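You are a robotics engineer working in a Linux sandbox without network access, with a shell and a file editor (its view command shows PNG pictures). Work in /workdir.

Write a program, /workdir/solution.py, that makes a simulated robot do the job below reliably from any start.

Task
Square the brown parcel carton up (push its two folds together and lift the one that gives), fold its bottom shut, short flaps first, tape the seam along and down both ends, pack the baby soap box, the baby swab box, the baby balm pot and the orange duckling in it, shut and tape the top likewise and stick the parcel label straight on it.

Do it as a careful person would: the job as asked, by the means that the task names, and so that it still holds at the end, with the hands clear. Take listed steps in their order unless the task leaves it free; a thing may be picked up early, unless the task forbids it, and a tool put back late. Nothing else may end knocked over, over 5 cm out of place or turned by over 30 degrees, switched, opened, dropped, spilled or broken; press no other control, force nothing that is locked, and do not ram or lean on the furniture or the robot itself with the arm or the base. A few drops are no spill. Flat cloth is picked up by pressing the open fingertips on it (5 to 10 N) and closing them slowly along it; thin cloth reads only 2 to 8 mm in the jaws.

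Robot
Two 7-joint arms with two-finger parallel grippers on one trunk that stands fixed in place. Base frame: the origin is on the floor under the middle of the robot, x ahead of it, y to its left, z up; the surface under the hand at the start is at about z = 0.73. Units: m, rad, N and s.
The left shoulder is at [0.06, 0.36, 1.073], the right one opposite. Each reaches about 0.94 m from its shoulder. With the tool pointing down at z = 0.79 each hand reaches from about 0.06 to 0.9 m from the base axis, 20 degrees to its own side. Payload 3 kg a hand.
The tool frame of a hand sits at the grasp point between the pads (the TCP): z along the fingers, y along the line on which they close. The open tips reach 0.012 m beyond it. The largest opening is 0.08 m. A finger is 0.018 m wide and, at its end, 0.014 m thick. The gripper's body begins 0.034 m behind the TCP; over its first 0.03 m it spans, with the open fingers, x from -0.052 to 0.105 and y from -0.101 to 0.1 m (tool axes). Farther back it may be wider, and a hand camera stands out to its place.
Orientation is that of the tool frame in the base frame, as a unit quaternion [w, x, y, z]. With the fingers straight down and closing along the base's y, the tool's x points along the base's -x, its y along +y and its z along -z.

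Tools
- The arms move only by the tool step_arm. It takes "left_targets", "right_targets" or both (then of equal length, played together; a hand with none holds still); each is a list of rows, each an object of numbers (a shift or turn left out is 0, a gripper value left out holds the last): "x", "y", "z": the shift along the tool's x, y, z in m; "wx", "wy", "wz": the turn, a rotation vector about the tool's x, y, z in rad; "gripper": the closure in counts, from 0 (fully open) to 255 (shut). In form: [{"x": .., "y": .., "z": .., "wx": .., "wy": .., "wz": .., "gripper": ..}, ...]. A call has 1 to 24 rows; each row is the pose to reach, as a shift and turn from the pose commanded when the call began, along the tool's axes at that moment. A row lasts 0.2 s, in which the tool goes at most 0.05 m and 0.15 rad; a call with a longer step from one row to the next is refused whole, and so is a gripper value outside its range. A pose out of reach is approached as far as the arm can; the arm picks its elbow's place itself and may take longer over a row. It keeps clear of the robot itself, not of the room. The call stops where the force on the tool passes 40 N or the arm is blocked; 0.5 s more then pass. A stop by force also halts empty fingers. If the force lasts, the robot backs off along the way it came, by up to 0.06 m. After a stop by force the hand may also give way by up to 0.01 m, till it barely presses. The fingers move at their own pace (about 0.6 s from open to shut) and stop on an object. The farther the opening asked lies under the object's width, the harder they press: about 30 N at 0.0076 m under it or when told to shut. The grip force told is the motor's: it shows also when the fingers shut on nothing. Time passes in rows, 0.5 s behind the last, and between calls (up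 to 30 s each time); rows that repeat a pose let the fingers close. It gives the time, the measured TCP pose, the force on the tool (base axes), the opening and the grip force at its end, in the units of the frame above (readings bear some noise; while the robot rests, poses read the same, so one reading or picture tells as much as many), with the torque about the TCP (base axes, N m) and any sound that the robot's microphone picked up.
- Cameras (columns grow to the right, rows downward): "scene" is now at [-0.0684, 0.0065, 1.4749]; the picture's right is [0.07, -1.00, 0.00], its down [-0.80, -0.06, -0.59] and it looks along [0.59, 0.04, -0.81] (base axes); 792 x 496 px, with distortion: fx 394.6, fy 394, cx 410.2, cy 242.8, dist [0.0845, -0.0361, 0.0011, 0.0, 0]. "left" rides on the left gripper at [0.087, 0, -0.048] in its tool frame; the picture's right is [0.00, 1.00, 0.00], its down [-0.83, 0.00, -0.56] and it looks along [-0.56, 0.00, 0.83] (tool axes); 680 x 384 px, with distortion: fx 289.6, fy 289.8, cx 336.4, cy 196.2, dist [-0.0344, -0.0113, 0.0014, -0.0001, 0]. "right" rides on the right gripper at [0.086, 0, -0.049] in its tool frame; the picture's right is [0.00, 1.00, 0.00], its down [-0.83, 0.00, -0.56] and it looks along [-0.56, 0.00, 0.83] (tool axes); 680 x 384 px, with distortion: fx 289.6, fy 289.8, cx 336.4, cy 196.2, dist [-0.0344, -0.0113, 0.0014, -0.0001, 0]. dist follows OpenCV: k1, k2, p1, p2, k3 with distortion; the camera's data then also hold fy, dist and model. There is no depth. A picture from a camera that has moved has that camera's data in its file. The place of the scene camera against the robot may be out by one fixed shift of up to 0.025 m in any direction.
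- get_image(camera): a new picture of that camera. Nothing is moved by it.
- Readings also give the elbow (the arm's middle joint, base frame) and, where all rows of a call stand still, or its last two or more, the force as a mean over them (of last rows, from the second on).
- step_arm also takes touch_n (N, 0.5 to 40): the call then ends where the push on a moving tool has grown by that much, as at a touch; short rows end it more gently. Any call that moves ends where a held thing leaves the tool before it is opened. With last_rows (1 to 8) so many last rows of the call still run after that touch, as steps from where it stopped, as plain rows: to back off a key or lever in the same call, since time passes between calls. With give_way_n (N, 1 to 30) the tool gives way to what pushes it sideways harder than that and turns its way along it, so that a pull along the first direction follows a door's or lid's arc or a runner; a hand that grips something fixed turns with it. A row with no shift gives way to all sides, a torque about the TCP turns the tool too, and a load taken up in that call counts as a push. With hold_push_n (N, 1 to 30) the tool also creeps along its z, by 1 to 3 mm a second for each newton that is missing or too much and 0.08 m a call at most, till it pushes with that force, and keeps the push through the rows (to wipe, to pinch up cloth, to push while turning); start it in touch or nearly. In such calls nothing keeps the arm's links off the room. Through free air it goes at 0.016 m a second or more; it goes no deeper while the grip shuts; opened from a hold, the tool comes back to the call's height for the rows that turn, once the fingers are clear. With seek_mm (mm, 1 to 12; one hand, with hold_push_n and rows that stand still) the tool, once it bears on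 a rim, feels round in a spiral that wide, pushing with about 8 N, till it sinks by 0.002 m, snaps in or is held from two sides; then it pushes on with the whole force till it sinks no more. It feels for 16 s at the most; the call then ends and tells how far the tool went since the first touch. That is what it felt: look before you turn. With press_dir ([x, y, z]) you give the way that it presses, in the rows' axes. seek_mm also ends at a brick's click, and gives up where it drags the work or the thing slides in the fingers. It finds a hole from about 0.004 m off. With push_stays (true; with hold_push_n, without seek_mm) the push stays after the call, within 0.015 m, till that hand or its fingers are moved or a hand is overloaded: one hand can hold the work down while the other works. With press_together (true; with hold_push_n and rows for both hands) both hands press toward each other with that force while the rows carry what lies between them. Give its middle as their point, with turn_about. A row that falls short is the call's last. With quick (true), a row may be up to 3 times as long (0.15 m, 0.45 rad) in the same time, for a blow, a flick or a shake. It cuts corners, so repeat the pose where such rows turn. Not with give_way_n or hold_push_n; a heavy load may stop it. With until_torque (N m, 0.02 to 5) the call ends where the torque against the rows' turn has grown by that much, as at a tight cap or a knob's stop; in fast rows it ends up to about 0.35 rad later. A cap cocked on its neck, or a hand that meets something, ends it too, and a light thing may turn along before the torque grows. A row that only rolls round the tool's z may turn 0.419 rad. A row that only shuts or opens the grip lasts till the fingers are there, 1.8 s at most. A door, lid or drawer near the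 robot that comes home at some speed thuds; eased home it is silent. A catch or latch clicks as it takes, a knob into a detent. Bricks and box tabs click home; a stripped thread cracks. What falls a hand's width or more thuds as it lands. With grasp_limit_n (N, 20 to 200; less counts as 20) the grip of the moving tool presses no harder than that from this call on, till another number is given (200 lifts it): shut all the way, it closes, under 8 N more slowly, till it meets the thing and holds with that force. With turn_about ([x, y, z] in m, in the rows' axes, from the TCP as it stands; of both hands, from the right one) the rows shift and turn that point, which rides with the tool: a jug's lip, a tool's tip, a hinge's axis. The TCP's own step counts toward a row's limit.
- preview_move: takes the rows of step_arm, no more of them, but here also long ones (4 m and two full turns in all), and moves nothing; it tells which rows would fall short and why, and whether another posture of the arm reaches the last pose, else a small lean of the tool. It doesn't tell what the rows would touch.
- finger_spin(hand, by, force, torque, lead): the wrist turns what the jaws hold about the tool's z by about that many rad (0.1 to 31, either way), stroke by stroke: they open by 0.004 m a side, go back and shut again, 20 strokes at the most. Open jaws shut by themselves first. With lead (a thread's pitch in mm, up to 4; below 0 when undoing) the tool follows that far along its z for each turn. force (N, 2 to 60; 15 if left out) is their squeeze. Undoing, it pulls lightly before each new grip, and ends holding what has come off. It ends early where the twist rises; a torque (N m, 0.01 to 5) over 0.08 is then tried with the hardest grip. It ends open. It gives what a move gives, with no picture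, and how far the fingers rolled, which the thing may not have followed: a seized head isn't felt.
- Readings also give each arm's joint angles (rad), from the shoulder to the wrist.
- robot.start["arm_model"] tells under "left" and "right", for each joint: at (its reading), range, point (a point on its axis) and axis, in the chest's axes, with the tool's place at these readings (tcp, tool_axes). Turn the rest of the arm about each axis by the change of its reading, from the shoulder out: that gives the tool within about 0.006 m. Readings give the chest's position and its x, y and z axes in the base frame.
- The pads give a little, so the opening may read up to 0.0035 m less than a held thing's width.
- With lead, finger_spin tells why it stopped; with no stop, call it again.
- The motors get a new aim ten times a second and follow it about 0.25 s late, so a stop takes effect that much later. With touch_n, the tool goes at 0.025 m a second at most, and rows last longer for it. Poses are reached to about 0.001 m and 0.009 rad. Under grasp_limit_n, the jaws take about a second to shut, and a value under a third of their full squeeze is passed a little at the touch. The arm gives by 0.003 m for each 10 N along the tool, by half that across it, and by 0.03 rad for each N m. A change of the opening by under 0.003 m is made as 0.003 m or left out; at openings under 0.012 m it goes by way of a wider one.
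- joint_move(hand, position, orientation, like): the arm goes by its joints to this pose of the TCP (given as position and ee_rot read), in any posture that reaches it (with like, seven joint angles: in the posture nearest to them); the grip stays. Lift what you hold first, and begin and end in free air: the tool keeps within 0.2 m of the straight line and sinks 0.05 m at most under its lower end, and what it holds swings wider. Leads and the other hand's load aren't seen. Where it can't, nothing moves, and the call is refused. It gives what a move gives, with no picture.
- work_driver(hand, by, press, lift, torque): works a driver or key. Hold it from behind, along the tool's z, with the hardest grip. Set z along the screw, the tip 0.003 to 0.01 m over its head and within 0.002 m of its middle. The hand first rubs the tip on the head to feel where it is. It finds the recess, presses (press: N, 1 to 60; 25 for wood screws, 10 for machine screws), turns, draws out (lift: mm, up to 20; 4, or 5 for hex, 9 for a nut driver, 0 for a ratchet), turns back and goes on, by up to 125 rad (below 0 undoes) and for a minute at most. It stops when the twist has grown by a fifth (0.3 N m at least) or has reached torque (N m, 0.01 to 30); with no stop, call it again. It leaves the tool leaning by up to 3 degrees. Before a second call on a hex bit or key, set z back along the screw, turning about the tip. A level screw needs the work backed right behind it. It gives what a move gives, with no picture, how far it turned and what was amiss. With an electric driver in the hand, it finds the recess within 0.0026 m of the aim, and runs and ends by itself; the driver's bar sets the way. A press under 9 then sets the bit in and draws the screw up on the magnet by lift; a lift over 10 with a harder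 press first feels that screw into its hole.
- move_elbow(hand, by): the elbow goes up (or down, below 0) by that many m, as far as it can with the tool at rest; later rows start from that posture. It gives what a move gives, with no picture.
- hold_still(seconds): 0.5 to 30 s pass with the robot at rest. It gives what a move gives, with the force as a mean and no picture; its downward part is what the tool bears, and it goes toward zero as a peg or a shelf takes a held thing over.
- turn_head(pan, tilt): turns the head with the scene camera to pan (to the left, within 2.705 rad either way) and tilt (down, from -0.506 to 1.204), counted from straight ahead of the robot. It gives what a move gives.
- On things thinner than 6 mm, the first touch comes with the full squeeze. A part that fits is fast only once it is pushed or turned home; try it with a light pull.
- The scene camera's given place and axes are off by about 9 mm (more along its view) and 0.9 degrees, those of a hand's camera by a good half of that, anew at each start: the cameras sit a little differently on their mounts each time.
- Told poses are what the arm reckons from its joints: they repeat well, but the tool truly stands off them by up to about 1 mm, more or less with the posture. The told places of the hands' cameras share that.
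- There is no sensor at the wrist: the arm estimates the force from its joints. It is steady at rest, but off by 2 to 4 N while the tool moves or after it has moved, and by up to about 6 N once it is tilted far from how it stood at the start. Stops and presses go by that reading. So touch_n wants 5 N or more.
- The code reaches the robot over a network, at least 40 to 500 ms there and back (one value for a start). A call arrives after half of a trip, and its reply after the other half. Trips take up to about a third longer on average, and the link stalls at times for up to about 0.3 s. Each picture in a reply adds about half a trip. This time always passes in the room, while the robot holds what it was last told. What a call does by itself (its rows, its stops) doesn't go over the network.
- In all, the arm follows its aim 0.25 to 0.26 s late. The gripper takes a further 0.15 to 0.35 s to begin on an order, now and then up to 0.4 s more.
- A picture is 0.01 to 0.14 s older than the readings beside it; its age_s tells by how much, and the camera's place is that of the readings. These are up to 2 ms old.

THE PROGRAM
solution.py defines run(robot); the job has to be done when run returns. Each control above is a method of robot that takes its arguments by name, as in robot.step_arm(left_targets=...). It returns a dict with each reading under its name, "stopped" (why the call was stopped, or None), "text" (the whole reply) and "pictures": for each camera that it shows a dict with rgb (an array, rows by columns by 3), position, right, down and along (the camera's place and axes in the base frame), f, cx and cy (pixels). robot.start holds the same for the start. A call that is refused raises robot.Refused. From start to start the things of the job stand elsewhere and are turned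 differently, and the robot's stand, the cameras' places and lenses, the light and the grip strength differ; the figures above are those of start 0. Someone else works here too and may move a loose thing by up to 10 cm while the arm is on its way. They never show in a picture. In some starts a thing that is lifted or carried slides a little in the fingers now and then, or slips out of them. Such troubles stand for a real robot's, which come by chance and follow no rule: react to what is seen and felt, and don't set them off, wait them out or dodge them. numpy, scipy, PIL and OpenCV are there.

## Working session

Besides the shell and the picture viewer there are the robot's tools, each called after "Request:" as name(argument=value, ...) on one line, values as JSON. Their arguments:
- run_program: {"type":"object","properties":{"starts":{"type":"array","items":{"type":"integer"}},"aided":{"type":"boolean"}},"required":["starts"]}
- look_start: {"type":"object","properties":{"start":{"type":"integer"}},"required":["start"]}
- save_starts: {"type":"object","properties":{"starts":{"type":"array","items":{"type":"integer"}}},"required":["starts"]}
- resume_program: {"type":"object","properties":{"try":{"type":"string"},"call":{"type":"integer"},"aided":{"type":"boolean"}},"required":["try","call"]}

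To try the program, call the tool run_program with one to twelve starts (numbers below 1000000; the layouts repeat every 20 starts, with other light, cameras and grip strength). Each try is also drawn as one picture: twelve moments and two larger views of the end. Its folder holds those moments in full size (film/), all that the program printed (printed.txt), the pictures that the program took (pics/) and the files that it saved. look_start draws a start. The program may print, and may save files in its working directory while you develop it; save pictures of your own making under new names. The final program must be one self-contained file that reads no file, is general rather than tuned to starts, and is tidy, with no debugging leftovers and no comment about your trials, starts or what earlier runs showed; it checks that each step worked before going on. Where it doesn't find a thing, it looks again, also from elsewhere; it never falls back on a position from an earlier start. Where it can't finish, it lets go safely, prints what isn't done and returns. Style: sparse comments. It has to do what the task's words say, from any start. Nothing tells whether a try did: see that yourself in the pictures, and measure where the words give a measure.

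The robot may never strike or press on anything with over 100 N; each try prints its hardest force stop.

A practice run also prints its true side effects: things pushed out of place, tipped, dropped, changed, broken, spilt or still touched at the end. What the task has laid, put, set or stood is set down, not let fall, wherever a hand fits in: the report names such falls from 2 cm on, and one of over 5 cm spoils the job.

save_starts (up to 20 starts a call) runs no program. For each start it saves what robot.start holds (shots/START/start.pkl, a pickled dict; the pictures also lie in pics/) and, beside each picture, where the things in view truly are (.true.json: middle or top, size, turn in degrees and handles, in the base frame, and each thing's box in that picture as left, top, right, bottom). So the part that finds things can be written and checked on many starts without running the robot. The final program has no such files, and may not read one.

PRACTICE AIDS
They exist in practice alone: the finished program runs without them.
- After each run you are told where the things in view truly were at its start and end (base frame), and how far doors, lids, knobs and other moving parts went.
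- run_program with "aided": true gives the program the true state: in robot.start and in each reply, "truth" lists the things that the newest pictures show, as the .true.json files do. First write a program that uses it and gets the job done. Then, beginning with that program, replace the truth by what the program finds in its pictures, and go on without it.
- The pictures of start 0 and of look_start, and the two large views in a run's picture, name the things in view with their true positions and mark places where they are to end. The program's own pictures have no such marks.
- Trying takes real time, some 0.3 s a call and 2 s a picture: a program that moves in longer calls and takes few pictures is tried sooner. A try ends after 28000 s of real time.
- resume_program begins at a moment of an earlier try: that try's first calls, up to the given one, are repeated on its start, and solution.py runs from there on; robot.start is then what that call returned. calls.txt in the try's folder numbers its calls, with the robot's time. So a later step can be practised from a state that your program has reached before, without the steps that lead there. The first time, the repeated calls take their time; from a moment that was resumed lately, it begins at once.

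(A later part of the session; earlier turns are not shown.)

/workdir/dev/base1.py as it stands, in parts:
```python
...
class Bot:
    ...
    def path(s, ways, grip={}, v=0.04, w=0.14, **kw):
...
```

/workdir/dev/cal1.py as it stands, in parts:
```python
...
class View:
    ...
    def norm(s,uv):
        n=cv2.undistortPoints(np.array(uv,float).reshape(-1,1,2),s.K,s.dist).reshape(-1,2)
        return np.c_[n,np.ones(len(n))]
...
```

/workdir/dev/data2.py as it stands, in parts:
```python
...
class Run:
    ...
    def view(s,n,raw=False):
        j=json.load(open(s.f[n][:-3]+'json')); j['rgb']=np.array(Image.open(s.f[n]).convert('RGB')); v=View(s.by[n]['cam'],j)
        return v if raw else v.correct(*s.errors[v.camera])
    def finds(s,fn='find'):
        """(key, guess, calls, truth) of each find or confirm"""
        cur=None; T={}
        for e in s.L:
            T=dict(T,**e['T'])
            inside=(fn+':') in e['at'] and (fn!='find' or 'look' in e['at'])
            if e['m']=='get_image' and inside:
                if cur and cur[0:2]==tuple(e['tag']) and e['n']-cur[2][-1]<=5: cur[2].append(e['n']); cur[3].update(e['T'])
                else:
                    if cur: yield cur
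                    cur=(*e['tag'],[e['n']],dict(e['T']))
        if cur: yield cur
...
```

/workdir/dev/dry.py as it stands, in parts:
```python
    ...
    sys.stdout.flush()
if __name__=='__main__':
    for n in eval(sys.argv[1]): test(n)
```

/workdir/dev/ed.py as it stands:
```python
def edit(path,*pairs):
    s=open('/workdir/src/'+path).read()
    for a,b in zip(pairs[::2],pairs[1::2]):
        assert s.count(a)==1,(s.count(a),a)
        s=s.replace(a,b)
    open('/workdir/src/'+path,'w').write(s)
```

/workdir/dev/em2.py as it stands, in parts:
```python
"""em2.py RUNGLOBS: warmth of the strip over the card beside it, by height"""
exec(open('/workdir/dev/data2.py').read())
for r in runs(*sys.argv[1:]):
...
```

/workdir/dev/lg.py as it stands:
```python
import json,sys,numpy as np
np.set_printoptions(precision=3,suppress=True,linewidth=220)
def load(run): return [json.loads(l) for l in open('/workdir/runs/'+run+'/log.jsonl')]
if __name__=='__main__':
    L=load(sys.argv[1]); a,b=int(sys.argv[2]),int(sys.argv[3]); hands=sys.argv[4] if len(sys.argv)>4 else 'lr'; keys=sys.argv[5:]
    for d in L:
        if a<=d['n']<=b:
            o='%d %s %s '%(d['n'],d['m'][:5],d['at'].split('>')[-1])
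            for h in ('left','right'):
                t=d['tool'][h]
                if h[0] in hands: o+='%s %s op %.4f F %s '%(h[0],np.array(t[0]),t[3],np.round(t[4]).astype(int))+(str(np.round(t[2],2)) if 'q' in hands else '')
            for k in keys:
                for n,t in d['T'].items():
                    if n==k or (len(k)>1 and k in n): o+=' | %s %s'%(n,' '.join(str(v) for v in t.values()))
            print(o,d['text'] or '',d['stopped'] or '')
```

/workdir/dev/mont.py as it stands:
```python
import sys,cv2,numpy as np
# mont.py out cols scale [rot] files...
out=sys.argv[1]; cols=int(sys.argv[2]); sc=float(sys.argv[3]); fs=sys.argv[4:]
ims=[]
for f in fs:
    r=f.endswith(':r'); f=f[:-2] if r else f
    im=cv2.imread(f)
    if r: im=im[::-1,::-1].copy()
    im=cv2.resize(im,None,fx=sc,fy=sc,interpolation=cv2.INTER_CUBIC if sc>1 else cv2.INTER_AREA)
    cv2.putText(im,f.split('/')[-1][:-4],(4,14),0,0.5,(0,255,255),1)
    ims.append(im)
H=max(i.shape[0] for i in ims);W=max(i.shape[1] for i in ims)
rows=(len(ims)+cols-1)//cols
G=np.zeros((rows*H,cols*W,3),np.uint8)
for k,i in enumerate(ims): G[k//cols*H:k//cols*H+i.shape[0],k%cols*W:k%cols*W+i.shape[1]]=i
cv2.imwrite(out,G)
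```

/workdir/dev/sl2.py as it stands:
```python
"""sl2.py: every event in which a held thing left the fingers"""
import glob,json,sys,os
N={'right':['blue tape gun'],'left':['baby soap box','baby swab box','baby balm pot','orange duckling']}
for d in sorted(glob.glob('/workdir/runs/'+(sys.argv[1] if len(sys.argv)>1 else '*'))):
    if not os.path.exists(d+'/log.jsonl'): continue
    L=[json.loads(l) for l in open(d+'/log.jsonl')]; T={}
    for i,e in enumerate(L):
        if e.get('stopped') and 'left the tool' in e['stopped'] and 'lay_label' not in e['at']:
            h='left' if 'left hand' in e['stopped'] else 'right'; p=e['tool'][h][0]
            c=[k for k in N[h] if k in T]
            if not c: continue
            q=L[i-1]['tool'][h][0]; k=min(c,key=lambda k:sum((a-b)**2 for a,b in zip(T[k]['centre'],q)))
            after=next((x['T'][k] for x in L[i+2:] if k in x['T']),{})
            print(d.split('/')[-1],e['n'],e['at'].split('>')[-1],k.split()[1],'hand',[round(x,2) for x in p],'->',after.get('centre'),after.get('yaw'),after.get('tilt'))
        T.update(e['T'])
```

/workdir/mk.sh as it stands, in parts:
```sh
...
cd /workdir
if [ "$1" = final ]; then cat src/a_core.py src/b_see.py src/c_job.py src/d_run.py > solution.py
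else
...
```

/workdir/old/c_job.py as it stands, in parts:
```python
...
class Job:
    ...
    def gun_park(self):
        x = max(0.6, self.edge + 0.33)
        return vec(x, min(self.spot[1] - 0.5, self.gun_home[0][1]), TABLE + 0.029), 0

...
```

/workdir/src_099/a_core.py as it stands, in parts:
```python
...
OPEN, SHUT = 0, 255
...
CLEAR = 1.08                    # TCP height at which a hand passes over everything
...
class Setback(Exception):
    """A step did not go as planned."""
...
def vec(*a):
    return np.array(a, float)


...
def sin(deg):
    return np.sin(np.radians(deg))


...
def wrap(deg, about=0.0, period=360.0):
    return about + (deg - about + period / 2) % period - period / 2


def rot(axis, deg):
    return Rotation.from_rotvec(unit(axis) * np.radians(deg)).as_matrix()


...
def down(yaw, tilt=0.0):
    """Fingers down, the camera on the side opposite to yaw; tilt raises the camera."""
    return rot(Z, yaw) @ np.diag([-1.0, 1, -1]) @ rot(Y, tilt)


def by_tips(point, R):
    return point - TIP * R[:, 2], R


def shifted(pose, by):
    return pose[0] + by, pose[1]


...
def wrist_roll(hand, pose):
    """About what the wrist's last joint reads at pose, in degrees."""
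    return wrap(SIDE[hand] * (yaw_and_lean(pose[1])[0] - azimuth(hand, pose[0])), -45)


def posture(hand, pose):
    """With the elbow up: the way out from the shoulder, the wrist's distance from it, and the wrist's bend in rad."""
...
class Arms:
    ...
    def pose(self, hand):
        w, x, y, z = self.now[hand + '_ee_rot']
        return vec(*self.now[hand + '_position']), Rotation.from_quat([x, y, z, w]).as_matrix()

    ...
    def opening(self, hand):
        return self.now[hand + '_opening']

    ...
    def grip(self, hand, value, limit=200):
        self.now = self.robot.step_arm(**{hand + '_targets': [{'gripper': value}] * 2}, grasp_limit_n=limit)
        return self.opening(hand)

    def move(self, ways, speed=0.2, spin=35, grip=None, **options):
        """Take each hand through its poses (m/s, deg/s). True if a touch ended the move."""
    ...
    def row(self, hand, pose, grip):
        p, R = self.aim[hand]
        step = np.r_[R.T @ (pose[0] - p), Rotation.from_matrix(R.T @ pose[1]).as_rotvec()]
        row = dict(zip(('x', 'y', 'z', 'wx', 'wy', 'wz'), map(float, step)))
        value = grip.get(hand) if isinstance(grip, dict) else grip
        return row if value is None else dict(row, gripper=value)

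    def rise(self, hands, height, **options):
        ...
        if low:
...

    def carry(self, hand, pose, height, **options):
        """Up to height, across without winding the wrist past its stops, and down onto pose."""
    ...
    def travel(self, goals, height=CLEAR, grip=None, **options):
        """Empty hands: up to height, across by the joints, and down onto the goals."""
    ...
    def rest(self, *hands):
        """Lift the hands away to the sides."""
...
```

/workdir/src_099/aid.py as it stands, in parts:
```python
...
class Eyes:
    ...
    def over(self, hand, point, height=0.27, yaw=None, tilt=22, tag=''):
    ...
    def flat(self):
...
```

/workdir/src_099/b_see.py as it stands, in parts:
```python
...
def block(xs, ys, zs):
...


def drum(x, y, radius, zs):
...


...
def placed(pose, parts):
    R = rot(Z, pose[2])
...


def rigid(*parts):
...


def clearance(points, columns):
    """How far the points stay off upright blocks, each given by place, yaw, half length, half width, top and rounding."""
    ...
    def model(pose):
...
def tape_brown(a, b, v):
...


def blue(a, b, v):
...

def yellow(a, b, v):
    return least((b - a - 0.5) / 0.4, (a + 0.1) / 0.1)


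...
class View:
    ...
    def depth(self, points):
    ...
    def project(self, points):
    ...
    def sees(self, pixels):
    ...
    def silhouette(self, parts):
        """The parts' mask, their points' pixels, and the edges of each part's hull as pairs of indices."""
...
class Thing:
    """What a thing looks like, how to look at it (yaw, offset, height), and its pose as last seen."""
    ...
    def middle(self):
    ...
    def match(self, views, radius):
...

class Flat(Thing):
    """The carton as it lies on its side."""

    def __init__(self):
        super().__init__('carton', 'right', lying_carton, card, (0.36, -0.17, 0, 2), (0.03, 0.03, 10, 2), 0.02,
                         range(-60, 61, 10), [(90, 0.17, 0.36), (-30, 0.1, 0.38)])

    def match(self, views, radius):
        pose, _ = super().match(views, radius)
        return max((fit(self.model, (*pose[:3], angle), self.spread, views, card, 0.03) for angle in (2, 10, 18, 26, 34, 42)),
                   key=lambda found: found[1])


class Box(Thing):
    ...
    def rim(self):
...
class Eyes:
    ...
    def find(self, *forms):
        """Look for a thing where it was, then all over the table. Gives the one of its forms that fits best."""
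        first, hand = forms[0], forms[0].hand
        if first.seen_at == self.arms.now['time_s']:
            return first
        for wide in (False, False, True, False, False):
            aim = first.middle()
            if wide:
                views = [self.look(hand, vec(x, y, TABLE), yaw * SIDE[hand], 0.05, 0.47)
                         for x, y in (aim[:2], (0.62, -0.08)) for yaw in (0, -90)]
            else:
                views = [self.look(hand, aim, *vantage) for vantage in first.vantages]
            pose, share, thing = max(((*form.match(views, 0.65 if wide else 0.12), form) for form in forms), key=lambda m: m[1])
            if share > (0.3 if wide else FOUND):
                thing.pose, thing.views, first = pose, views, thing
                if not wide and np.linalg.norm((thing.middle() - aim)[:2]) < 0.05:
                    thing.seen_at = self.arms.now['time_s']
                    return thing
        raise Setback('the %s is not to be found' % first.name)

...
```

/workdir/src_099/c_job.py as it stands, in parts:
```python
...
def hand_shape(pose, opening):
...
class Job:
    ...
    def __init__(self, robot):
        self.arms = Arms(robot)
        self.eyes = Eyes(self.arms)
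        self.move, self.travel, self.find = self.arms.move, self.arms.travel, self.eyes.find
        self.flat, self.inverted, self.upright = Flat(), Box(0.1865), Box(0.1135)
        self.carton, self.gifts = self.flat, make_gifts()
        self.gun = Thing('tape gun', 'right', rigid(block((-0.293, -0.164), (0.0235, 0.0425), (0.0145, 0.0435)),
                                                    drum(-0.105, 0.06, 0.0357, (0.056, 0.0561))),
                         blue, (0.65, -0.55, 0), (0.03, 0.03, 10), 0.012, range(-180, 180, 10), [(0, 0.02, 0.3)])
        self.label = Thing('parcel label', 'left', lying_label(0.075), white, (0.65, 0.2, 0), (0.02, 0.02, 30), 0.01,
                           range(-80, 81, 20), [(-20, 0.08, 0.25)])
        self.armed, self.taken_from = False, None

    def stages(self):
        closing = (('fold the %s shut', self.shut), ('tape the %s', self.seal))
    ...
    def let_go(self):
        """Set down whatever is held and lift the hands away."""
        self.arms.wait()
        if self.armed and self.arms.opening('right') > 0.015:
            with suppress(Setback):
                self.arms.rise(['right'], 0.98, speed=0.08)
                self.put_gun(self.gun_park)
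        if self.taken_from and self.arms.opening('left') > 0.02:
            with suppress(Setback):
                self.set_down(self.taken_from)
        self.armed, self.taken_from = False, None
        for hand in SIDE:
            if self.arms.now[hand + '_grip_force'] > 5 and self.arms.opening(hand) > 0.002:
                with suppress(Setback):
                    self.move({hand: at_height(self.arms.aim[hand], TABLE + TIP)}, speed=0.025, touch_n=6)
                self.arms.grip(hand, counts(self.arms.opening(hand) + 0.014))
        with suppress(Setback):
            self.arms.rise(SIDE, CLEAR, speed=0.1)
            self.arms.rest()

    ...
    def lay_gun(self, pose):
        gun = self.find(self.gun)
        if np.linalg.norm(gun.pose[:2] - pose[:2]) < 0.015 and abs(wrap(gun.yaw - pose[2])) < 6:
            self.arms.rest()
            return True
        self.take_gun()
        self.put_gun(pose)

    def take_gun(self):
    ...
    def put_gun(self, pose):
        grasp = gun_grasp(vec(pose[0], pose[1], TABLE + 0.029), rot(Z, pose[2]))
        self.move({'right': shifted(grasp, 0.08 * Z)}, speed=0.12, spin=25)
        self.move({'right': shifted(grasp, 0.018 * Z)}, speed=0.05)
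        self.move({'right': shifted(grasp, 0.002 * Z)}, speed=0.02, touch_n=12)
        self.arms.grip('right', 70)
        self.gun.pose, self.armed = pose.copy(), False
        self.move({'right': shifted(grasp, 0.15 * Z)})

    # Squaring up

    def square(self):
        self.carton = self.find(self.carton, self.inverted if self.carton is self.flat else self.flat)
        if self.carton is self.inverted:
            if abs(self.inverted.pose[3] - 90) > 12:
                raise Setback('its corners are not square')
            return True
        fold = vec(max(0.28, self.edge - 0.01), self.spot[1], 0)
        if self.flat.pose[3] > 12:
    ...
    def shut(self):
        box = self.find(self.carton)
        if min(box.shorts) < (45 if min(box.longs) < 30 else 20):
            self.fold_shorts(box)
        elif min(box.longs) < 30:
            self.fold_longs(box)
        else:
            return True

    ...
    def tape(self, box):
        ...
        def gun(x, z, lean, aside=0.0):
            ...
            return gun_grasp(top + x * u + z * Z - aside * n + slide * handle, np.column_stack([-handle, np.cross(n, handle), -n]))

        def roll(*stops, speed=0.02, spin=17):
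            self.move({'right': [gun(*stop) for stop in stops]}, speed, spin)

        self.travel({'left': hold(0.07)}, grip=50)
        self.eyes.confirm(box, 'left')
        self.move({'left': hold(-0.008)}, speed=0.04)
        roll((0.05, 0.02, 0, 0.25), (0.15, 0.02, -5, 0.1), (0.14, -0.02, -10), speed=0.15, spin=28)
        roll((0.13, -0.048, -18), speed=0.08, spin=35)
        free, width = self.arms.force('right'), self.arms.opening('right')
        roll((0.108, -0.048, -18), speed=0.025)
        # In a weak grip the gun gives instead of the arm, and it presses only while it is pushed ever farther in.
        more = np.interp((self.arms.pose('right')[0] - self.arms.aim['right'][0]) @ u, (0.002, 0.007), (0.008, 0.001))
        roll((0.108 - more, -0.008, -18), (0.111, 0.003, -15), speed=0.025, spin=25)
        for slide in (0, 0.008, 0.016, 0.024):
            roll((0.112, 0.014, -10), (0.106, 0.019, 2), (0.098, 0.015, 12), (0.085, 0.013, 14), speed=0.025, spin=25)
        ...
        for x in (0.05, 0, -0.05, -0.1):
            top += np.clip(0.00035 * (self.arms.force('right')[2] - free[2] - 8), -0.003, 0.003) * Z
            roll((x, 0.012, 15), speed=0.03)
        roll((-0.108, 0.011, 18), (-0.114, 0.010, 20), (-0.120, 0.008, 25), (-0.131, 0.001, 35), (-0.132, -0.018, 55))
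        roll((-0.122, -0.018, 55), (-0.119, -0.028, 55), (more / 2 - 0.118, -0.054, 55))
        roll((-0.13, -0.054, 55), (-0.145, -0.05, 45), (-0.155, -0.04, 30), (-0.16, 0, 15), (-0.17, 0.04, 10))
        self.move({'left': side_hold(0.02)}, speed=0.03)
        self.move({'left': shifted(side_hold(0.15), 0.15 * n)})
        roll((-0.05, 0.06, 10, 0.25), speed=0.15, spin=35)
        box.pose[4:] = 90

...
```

```bash
cd /workdir; python3 dev/sl2.py '099*'; python3 dev/lg.py 099_start126 217 224 r "blue tape gun" | cut -c1-170;  python3 dev/lg.py 099_start131 238 247 r "blue tape gun" | cut -c1-170; python3 dev/lg.py 093_start81 253 275 r "blue tape gun" | grep blue | cut -c1-150 | tail -4; python3 dev/mont.py /tmp/m.png 2 0.9 runs/099_start126/film/11_*.png runs/099_start131/film/11_*.png
```

```text
099_start121 221 tape:1295 tape hand [0.5, -0.67, 0.9] -> [0.566, -0.715, 0.759] 18.0 0
099_start126 220 tape:1295 tape hand [0.67, -0.34, 1.12] -> [0.762, -0.286, 0.779] -147.0 90
099_start131 242 tape:1319 tape hand [0.55, -0.41, 1.16] -> [0.7, -0.291, 0.757] -91.0 176
099_start131 457 pack:1367 duckling hand [0.48, -0.0, 0.98] -> [0.412, 0.073, 0.748] -54.0 128
217 step_ tape:1292 r [ 0.475 -0.627  0.859] op 0.0220 F [-2 -1 -6]  | blue tape gun [0.515, -0.61, 0.858] 0.0 0  
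218 get_i snap:708 r [ 0.475 -0.627  0.859] op 0.0220 F [-2 -1 -6]  | blue tape gun [0.515, -0.61, 0.858] 0.0 0  
219 step_ tape:1294 r [ 0.475 -0.627  0.859] op 0.0220 F [-2 -1 -6]  | blue tape gun [0.514, -0.61, 0.858] 0.0 0  
220 step_ tape:1295 r [ 0.665 -0.344  1.119] op 0.0000 F [ 0 -2 -2]  ['heard: thud'] stopped in row 20 (right hand): the held thing left the tool; the commanded pose is n
221 hold_ let_go:863 r [ 0.665 -0.344  1.119] op 0.0000 F [ 0 -2 -2]   
222 step_ let_go:878 r [ 0.665 -0.344  1.119] op 0.0000 F [ 0 -2 -2]   
223 joint let_go:879 r [ 0.665 -0.344  1.119] op 0.0000 F [-2 -1 -2]  | blue tape gun [0.762, -0.286, 0.779] -147.0 90  
224 joint let_go:879 r [ 0.42 -0.62  1.12] op 0.0000 F [ 0  1 -2]   
238 step_ tape:1316 r [ 0.325 -0.252  1.131] op 0.0221 F [ 1 -3 -6]  | blue tape gun [0.346, -0.24, 1.094] 30.0 90 ['heard: snap'] 
239 step_ tape:1316 r [ 0.326 -0.251  1.142] op 0.0221 F [ 1 -2 -7]  | blue tape gun [0.347, -0.239, 1.104] 29.0 90  
240 step_ tape:1317 r [ 0.326 -0.251  1.142] op 0.0221 F [ 1 -2 -7]  | blue tape gun [0.347, -0.239, 1.104] 29.0 90  
241 step_ tape:1318 r [ 0.327 -0.251  1.142] op 0.0221 F [ 2 -3 -4]  | blue tape gun [0.348, -0.24, 1.104] 29.0 90  
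242 step_ tape:1319 r [ 0.552 -0.409  1.163] op 0.0000 F [ 0 -2  0]  ['heard: thud'] stopped in row 10 (right hand): the held thing left the tool; the commanded pose is n
243 hold_ let_go:863 r [ 0.552 -0.409  1.163] op 0.0000 F [ 0 -2  1]   
244 joint let_go:879 r [ 0.552 -0.409  1.163] op 0.0000 F [ 0 -3  0]  | blue tape gun [0.7, -0.291, 0.757] -91.0 176  
245 joint let_go:879 r [ 0.42 -0.62  1.12] op 0.0000 F [1 0 1]   
246 joint look:716 r [ 0.559 -0.253  1.165] op 0.0000 F [ 0 -2  0]   
247 step_ look:716 r [ 0.559 -0.254  1.165] op 0.0800 F [ 0 -2  0]   
263 joint look:717 r [ 0.49 -0.43  1.17] op 0.0800 F [0 0 0]  | blue tape gun [0.471, -0.487, 0.779] -13.0 90  
264 get_i snap:709 r [ 0.49 -0.43  1.17] op 0.0800 F [0 0 0]  | blue tape gun [0.471, -0.487, 0.779] -13.0 90  
267 joint bring:1222 r [ 0.343 -0.443  0.997] op 0.0800 F [1 1 1]  | blue tape gun [0.471, -0.487, 0.779] -13.0 90  
271 get_i snap:709 r [ 0.343 -0.443  0.934] op 0.0800 F [0 1 1]  | blue tape gun [0.471, -0.487, 0.779] -13.0 90  
```

View /tmp/m.png

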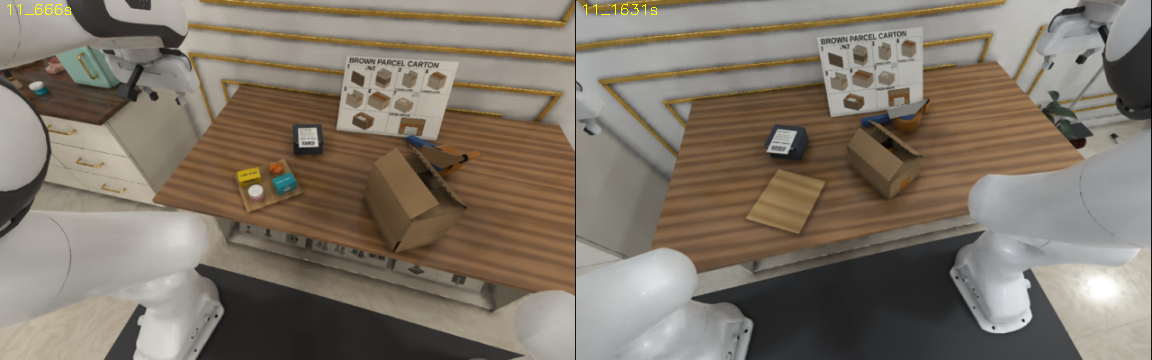

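```bash
cd /workdir && cat > dev/gz.py <<'E'
"""gz.py RUN FROM TO N: zoomed hand pictures of the gun"""
exec(open('/workdir/dev/data2.py').read())
def shots(name,a,b,N,size=400):
    r=Run(name); T={}; o=[]
    for e in r.L:
        T.update(e['T'])
        if e['m']=='get_image' and e['cam']!='scene' and a<=e['n']<=b and 'blue tape gun' in e['T']:
            v=r.view(e['n']); c=vec(*T['blue tape gun']['centre']); px=v.project(c); h=int(0.19*v.K[0,0]/v.depth(c))
            if not v.sees(px) or any(np.linalg.norm(v.eye-q)<0.02 for q,_ in o): continue
            im=cv2.resize(cv2.getRectSubPix(v.rgb[...,::-1].copy(),(2*h,2*h),tuple(map(float,px))),(size,size),interpolation=cv2.INTER_CUBIC); im=np.uint8(255*(im/255.)**0.7)
            cv2.putText(im,'%s %d'%(name[9:],e['n']),(4,14),0,.5,(0,255,255),1); o.append((v.eye,im))
    o=[im for _,im in o][:N]; return o+[o[0]*0]*(N-len(o))
if __name__=='__main__':
    cv2.imwrite('/tmp/m.png',np.vstack([np.hstack(shots(*a,4)) for a in (('099_start126',1,40),('099_start126',222,260),('099_start131',244,640))]))
E
python3 dev/gz.py
```

```text
Traceback (most recent call last):
  File "/workdir/dev/gz.py", line 14, in <module>
    cv2.imwrite('/tmp/m.png',np.vstack([np.hstack(shots(*a,4)) for a in (('099_start126',1,40),('099_start126',222,260),('099_start131',244,640))]))
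                                                  ~~~~~^^^^^^
  File "/workdir/dev/gz.py", line 12, in shots
    o=[im for _,im in o][:N]; return o+[o[0]*0]*(N-len(o))
                                        ~^^^
IndexError: list index out of range
```

View /tmp/m.png

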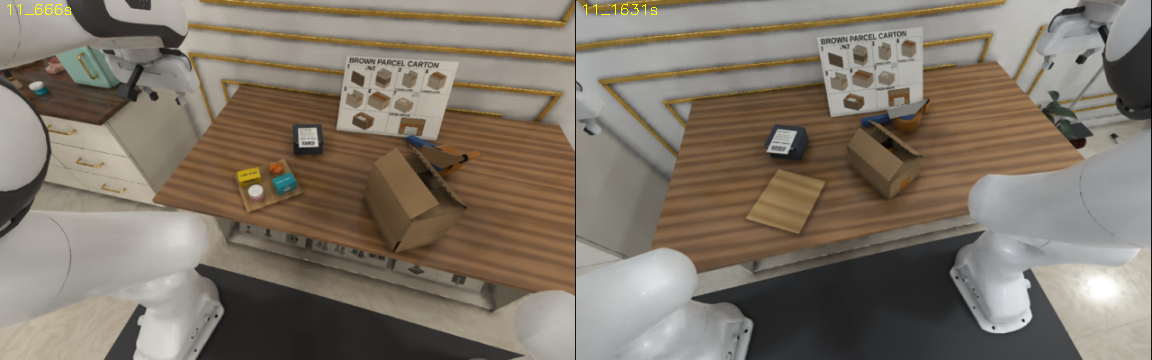

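```bash
cd /workdir && sed -i "s/ and 'blue tape gun' in e\['T'\]:/ and 'blue tape gun' in T:/; s/if not v.sees(px) or any/if not v.sees(px) or v.depth(c)<0.1 or v.share(blue,c+block(*[np.linspace(-.12,.12,25)]*2,(0,)))<0.02 or any/" dev/gz.py && python3 dev/gz.py
```

```text
(no output)
```

View /tmp/m.png

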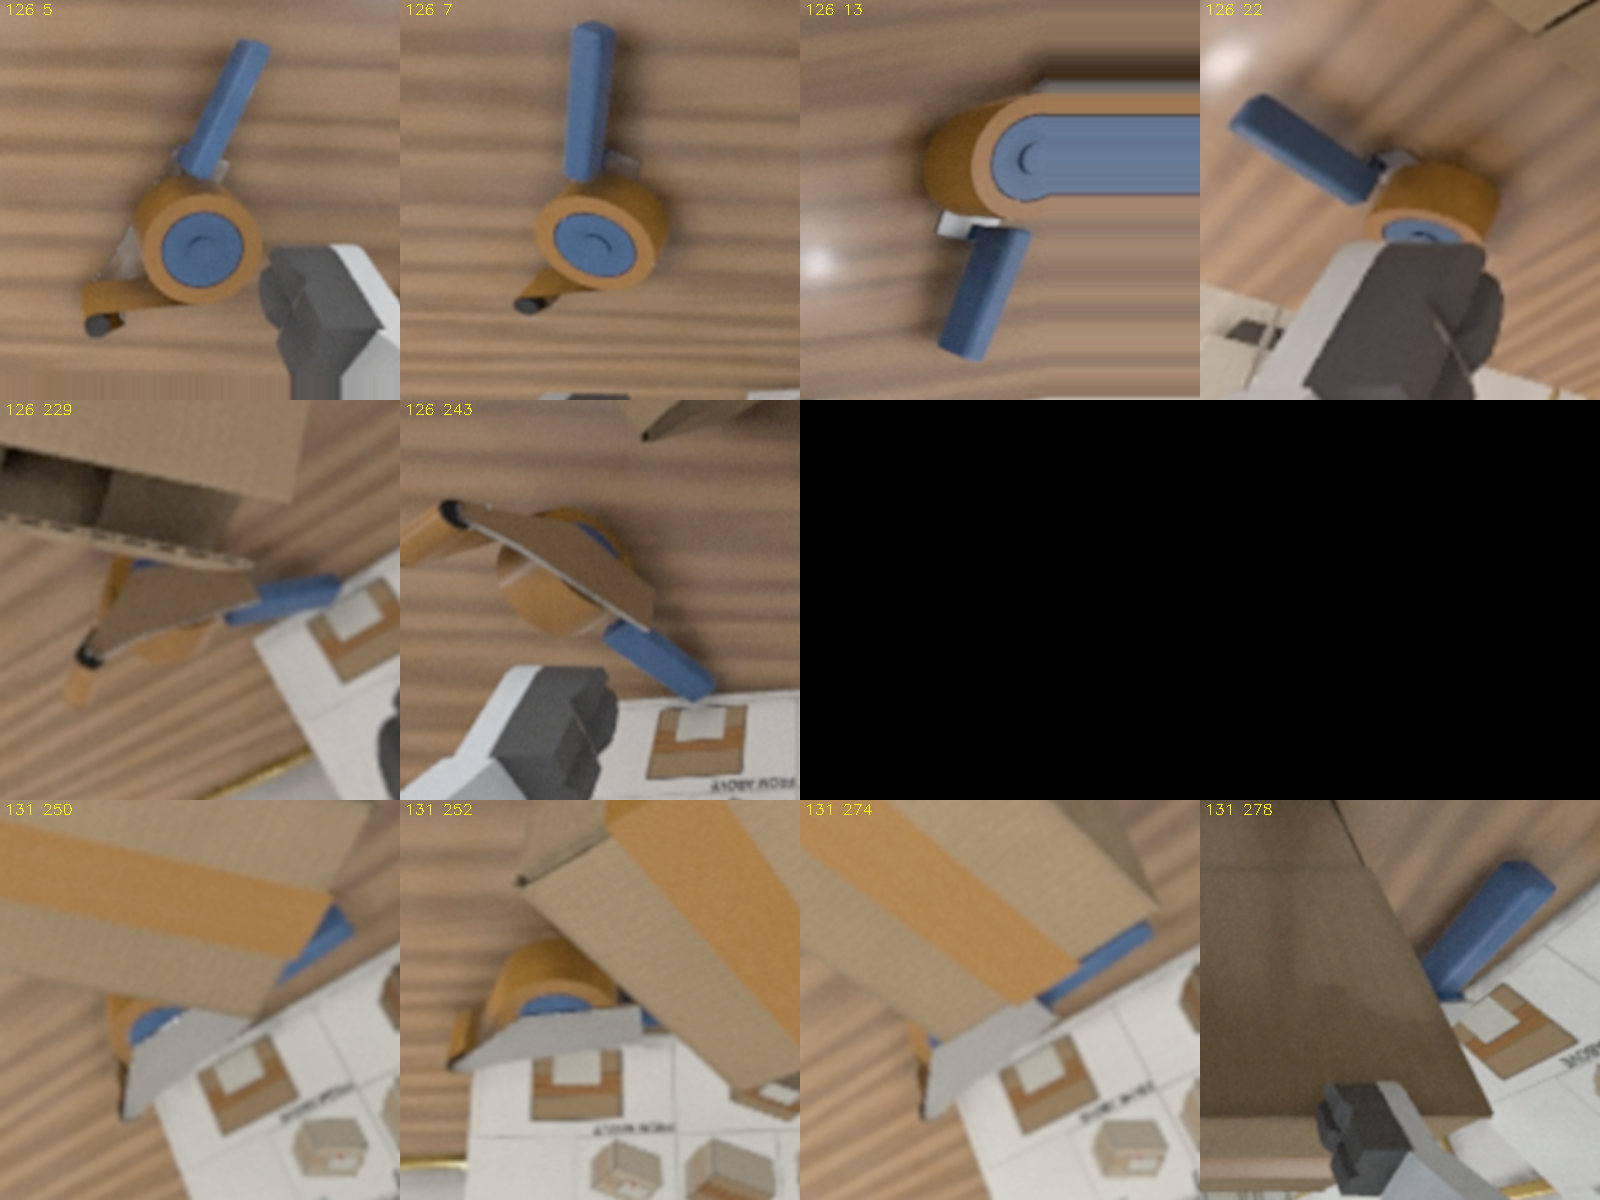

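```bash
cd /workdir && python3 - <<'E'
import sys; sys.path.insert(0,'dev')
from ed import edit
edit('b_see.py',
'''def yellow(a, b, v):''','''def blue_or_brown(a, b, v):
    return np.maximum(blue(a, b, v), tape_brown(a, b, v))


def yellow(a, b, v):''',
'''class Flat(Thing):''','''class Gun(Thing):
    """The tape gun, placed by its roller. It lies on its side plate, or after a fall rolled and pitched like this."""

    def __init__(self, pose, roll=0, pitch=0):
        handle = block((-0.293, -0.164), (0.0235, 0.0425), (0.0145, 0.0435))
        parts = handle, drum(-0.105, 0.06, 0.0357, (0.056, 0.0561))
        if roll:
            parts = [part @ (rot(Y, -pitch) @ rot(X, roll)).T for part in (handle, drum(-0.105, 0.06, 0.052, (0.004, 0.055)))]
            parts = [part + (*(handle - parts[0]).mean(0)[:2], -np.vstack(parts)[:, 2].min()) for part in parts]
        super().__init__('tape gun', 'right', rigid(*parts), blue_or_brown if roll else blue, pose, (0.03, 0.03, 10), 0.012,
                         range(-180, 180, 10), [(0, 0.02, 0.4), (150, 0.06, 0.4)] if roll else [(0, 0.02, 0.3)])
        self.pose, self.roll = pose, roll

    def fallen(self):
        """The ways in which it comes to rest. They share its pose."""
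        return [Gun(self.pose, *lie) for lie in ((180, 0), (-90, 21), (90, 0))] + [self]


class Flat(Thing):''',
"thing.pose, thing.views, first = pose, views, thing","thing.pose[:], thing.views, first = pose, views, thing")
edit('c_job.py',
'''        self.gun = Thing('tape gun', 'right', rigid(block((-0.293, -0.164), (0.0235, 0.0425), (0.0145, 0.0435)),
                                                    drum(-0.105, 0.06, 0.0357, (0.056, 0.0561))),
                         blue, (0.65, -0.55, 0), (0.03, 0.03, 10), 0.012, range(-180, 180, 10), [(0, 0.02, 0.3)])
''','''        self.gun = Gun(vec(0.65, -0.55, 0))
''')
E
cat > /tmp/g1.py <<'E'
exec(open('/workdir/dev/data2.py').read())
import time
out=[]
for name,a,b in (('099_start126',229,252),('099_start131',590,613),('095_start106',262,280),('099_start128',1,40)):
    r=Run(name); N=[e['n'] for e in r.L if e['m']=='get_image' and e['cam']=='right' and a<=e['n']<=b and (a==1 or 'find' in e['at'])]
    if a>1: N=[n for n in N if r.by[n]['pos'][2]>1.15]
    else: N=N[:4]
    vs=[r.view(n) for n in N]; print(name,N)
    T=[e['T']['blue tape gun'] for e in r.L if 'blue tape gun' in e['T'] and e['n']<=b][-1]; print('  true',T)
    F=Gun(vec(0.65,-0.66,0)).fallen(); res=[]
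    for f in F:
        t=time.time(); p,s=f.match(vs,0.65); res.append((s,f,p)); print('  ',f.roll,p,'%.2f'%s,'%.0fs'%(time.time()-t))
    s,f,p=max(res,key=lambda x:x[0]); row=[]
    for v in (vs[-2:]*2)[:2]+(vs*2)[:2]:
        im=v.rgb[...,::-1].copy(); m=v.silhouette(f.model(p))[0]; cv2.drawContours(im,cv2.findContours(m,1,1)[0],-1,(0,255,0),1)
        c=v.project(np.vstack(f.model(p)).mean(0)); row.append(cv2.resize(cv2.getRectSubPix(im,(240,200),tuple(map(float,c))),(360,300)))
    out.append(np.hstack(row))
cv2.imwrite('/tmp/m.png',np.vstack(out))
E
python3 /tmp/g1.py
```

```text
099_start126 [229, 239, 241, 243, 245]
  true {'centre': [0.762, -0.286, 0.779], 'yaw': -147.0, 'tilt': 90}
   180 [   0.66    -0.398 -130.915] 0.29 9s
   -90 [   0.624   -0.335 -147.328] 0.42 9s
   90 [   0.623   -0.34  -146.177] 0.29 9s
   0 [ 1.017 -0.088 48.274] 0.27 8s
099_start131 [600, 602, 604, 606]
  true {'centre': [0.7, -0.291, 0.757], 'yaw': -91.0, 'tilt': 176}
   180 [  0.678  -0.433 -91.646] 0.53 7s
   -90 [   0.6     -0.4   -110.057] 0.26 6s
   90 [ 0.738 -0.092 77.25 ] 0.21 6s
   0 [  0.685  -0.434 -89.771] 0.34 7s
095_start106 [271, 273]
  true {'centre': [0.871, -0.016, 0.757], 'yaw': -101.0, 'tilt': 176}
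   180 [  0.816  -0.221 -81.851] 0.22 3s
   -90 [   0.712   -0.238 -108.675] 0.20 4s
   90 [   0.713   -0.239 -108.406] 0.30 4s
   0 [ 0.935 -0.083 91.025] 0.02 4s
099_start128 [5, 7, 9, 11]
  true {'centre': [0.509, -0.61, 0.84], 'yaw': 0.0, 'tilt': 0}
   180 [  0.654  -0.64  -23.511] 0.36 7s
   -90 [ 0.635 -0.563 -9.549] 0.29 8s
   90 [  0.613  -0.626 -24.192] 0.41 6s
   0 [  0.608  -0.628 -25.786] 0.98 6s
```

View /tmp/m.png

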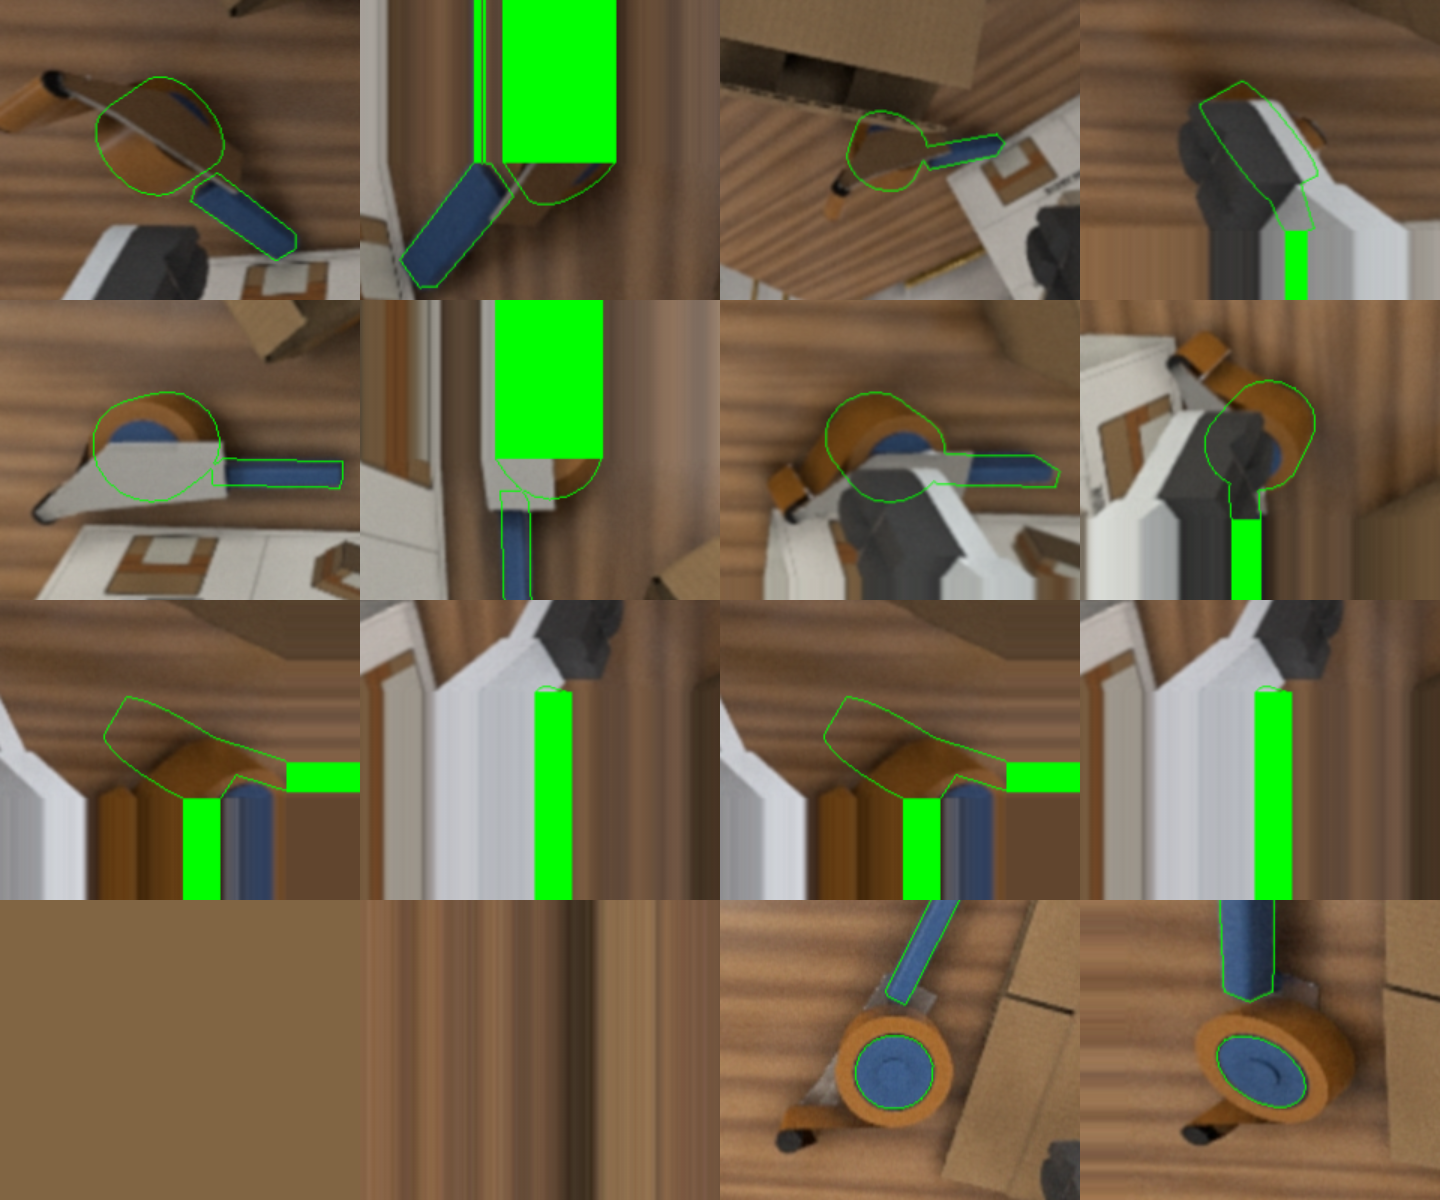

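```bash
cd /workdir && python3 - <<'E'
import sys; sys.path.insert(0,'dev')
from ed import edit
edit('c_job.py',
"        self.armed, self.taken_from = False, None\n\n    def stages","        self.armed, self.gun_fell, self.taken_from = False, False, None\n\n    def stages",
'''        if self.armed and self.arms.opening('right') > 0.015:
            with suppress(Setback):
                self.arms.rise(['right'], 0.98, speed=0.08)
                self.put_gun(self.gun_park)
''','''        if self.armed and self.arms.opening('right') > 0.015:
            with suppress(Setback):
                self.arms.rise(['right'], 0.98, speed=0.08)
                self.put_gun(self.gun_park)
        if self.armed:
            self.gun.pose[:], self.gun_fell = (*self.arms.pose('right')[0][:2] + (0.22, 0), 0), True
''',
'''        gun = self.find(self.gun)
        if np.linalg.norm(gun.pose[:2] - pose[:2]) < 0.015 and abs(wrap(gun.yaw - pose[2])) < 6:
            self.arms.rest()
            return True
        self.take_gun()
        self.put_gun(pose)
''','''        gun = self.find(*self.gun.fallen()) if self.gun_fell else self.find(self.gun)
        if not gun.roll and np.linalg.norm(gun.pose[:2] - pose[:2]) < 0.015 and abs(wrap(gun.yaw - pose[2])) < 6:
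            self.gun_fell = False
            self.arms.rest()
            return True
        if self.gun_fell and self.hemmed_in(gun):
            past = self.tape_spot + vec(0.21, -0.16, 0)
            ways = [past - gun.hub()] * int(gun.hub()[1] > past[1]) + [self.gun_park + vec(-0.17, 0.08, 0) - gun.middle()]
            self.drag(gun, ways)
        elif gun.roll == 180:
            self.upend(gun)
        elif gun.roll:
            self.drag(gun, [0.1 * sin(gun.roll) * rot(Z, gun.yaw) @ Y])
        else:
            self.take_gun()
            self.put_gun(pose)
''',
'''        self.move({'right': shifted(grasp, 0.08 * Z)}, speed=0.12, spin=25)
''','''        if self.gun_fell:
            self.arms.carry('right', shifted(grasp, 0.08 * Z), 0.85, speed=0.12)
        self.move({'right': shifted(grasp, 0.08 * Z)}, speed=0.2, spin=40)
''',
'''    # Squaring up
''','''    def standing(self):
        box = self.carton
        return [] if box is self.flat else [(box.place, box.yaw, 0.11, 0.08, box.rim[2] + 0.06, 0)]

    def hemmed_in(self, gun):
        """Its handle is out of reach, or too near the carton or what stands at the back of the table."""
        back = vec(self.edge + 0.78, 0, 0), 0, 0.3, 0.47, 1.0, 0
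        hands = [(gun.point(x), down(gun.yaw, -18)) for x in (-0.18, -0.27)]
        return any(clearance(hand_shape(pose, 0.06), [back, *self.standing()]) < 0.01 or posture('right', pose)[1] > 0.69
                   for pose in hands)

    def drag(self, gun, shifts):
        """Press the fingertips on its roll and move them sideways. Standing on an edge, it tips over."""
        start = max((by_tips(gun.hub(), down(yaw, tilt)) for yaw in (0, 165, 75, -75) for tilt in (0, 20, 38)),
                    key=lambda pose: min(clearance(hand_shape(pose, 0), self.standing()), 0.025,
                                         0.71 - posture('right', shifted(pose, 0.05 * Z))[1]))
        self.travel({'right': shifted(start, 0.05 * Z)}, grip=SHUT)
        if not self.move({'right': shifted(start, -0.012 * Z)}, speed=0.02, touch_n=7):
            raise Setback('the fingers missed the gun')
        start = shifted(self.arms.aim['right'], -0.003 * Z)
        self.move({'right': [start] + [shifted(start, shift * (1, 1, 0)) for shift in shifts]}, speed=0.05)
        gun.pose[:2] += shifts[-1][:2]
        self.arms.rise(['right'], CLEAR)

    def upend(self, gun):
        """Lift it by the tail, so that it swings down in a light grip, and lay it out the other way round."""
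        tail, length = gun.point(-0.27), 0.27
        half = min((0, 180), key=lambda turn: abs(wrist_roll('right', (tail, down(gun.yaw + turn))) + 45))

        def hand(roller, yaw, angle, turn, lean=0.0):
            R = rot(Z, yaw)
            return roller - length * R @ rot(Y, angle) @ X, R @ rot(Y, -lean) @ down(turn)

        roller = tail + length * rot(Z, gun.yaw) @ X
        self.travel({'right': shifted(hand(roller, gun.yaw, 0, half), 0.06 * Z)}, grip=70)
        self.move({'right': hand(roller, gun.yaw, 0, half)}, speed=0.05)
        if abs(self.arms.grip('right', SHUT, limit=20) - 0.022) > 0.004:
            raise Setback('the gun is not in the hand')
        self.move({'right': [hand(roller, gun.yaw, angle, half) for angle in range(10, 91, 10)]}, speed=0.06)
        gun.pose[:] = *self.gun_park[:2], -35
        roller = gun.point(0)
        self.arms.carry('right', shifted(hand(roller, gun.yaw, 70, 180 - half, 35), 0.04 * Z), tail[2] + 0.3, speed=0.1)
        self.move({'right': [hand(roller, gun.yaw, angle, 180 - half, angle / 2) for angle in range(70, -1, -10)]}, speed=0.06)
        self.arms.grip('right', 70)
        self.arms.rise(['right'], CLEAR)

    # Squaring up
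''',
'''        box = self.find(self.carton)
        if min(box.longs) > 62 and''','''        box = self.find(self.carton)
        if self.gun_fell:
            self.lay_gun(self.gun_park)
            return False
        if min(box.longs) > 62 and''',
"(0.14, -0.02, -10), speed=0.15, spin=28)","(0.14, -0.02, -10), speed=0.18, spin=40)",
"roll((-0.05, 0.06, 10, 0.25), speed=0.15, spin=35)","roll((-0.1, 0.04, 10, 0.22), speed=0.2, spin=35)")
edit('b_see.py',
'''    def fallen(self):''','''    def point(self, x):
        """On the middle line of its handle, if it lies flat."""
        return placed(self.pose, [vec(x, 0.033, 0.029)])[0]

    def hub(self):
        """The top of its roll."""
        roll = self.model(self.pose)[1]
        return vec(*roll.mean(0)[:2], roll[:, 2].max())

    def fallen(self):''')
E
HOOK='job.gun_fell=True; job.gun.pose[:]=(0.885,-0.344,0)' ./mk.sh 4 4 3 $(ls runs/099_start126/state_4_22*)
```

```text
resume at call 224
```

Request:
resume_program(try="099_start126", call=224, aided=true)

```text
start 126: the program ran to its end; ended at 2072 s after 569 calls; force stops 0; side effects: none; picture: runs/100_start126/film.png
truly, at the start (base frame, m): brown parcel carton middle [0.532, -0.016, 0.732], turned -10.0 degrees; baby soap box middle [0.502, 0.373, 0.754], turned -58.0 degrees; brown parcel carton inside top [0.523, -0.065, 0.808], turned -10.0 degrees; baby swab box middle [0.499, 0.234, 0.759], turned -48.0 degrees; baby balm pot middle [0.433, 0.318, 0.758], turned -142.0 degrees; orange duckling middle [0.569, 0.289, 0.761], turned 148.0 degrees; parcel label middle [0.717, 0.199, 0.805], turned -74.0 degrees; brown parcel carton back bottom flap middle [0.662, -0.136, 0.741], turned to 0.0 degrees (shut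 90.0, open 0.0); brown parcel carton back wall middle [0.679, -0.043, 0.741], turned to 178.0 degrees (shut 90.0, open 0.0); brown parcel carton front bottom flap middle [0.515, -0.108, 0.732], turned to 0.0 degrees (shut 90.0, open 0.0); brown parcel carton left bottom flap middle [0.486, -0.099, 0.738], turned to 0.0 degrees (shut 90.0, open 0.0); blue tape gun middle [0.57, -0.415, 0.759], turned -22.0 degrees; brown parcel carton back top flap middle [0.696, 0.049, 0.741], turned to 0.0 degrees (shut 90.0, open 0.0); brown parcel carton left wall middle [0.502, -0.011, 0.738], turned to 2.0 degrees (shut 90.0, open 0.0); gift board middle [0.503, 0.303, 0.734], turned -142.0 degrees; parcel leaflet middle [0.984, -0.1, 0.863], turned -87.0 degrees
truly, at the end (base frame, m): brown parcel carton middle [0.434, -0.101, 0.861], turned -150.0 degrees; baby soap box middle [0.502, 0.373, 0.754], turned -58.0 degrees; brown parcel carton inside top [0.472, -0.168, 0.911], turned -150.0 degrees; baby swab box middle [0.499, 0.234, 0.759], turned -48.0 degrees; baby balm pot middle [0.433, 0.318, 0.758], turned -142.0 degrees; orange duckling middle [0.569, 0.289, 0.761], turned 148.0 degrees; parcel label middle [0.717, 0.199, 0.805], turned -74.0 degrees; gift board middle [0.503, 0.303, 0.734], turned -142.0 degrees
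truly, parts that move: brown parcel carton back bottom flap turns from 90 (shut) to 0 (open) degrees: 0 at the start, -13.6 to 90.3 on the way, 47.1 at the end; brown parcel carton back wall turns from 90 (shut) to 0 (open) degrees: 178 at the start, 45 to 178 on the way, 90.2 at the end; brown parcel carton front bottom flap turns from 90 (shut) to 0 (open) degrees: 0 at the start, -0.8 to 90.3 on the way, 51.2 at the end; brown parcel carton left bottom flap turns from 90 (shut) to 0 (open) degrees: 0 at the start, 0 to 112.7 on the way, 87.2 at the end; brown parcel carton back top flap turns from 90 (shut) to 0 (open) degrees: 0 at the start, -0.3 to 2.7 on the way, 1 at the end; brown parcel carton left wall turns from 90 (shut) to 0 (open) degrees: 2 at the start, 2 to 135 on the way, 89.8 at the end; brown parcel carton left top flap turns from 90 (shut) to 0 (open) degrees: 0 at the start, -1.4 to 0.4 on the way, -1.3 at the end; brown parcel carton front top flap turns from 90 (shut) to 0 (open) degrees: 0 at the start, -0.5 to 1.9 on the way, 0.4 at the end
While trying to tape the bottom: the tape gun is not to be found
    at 791 step:1725 seal:1350 lay_gun:953 find2:1693 find:781
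Not done: tape the bottom call 793
```

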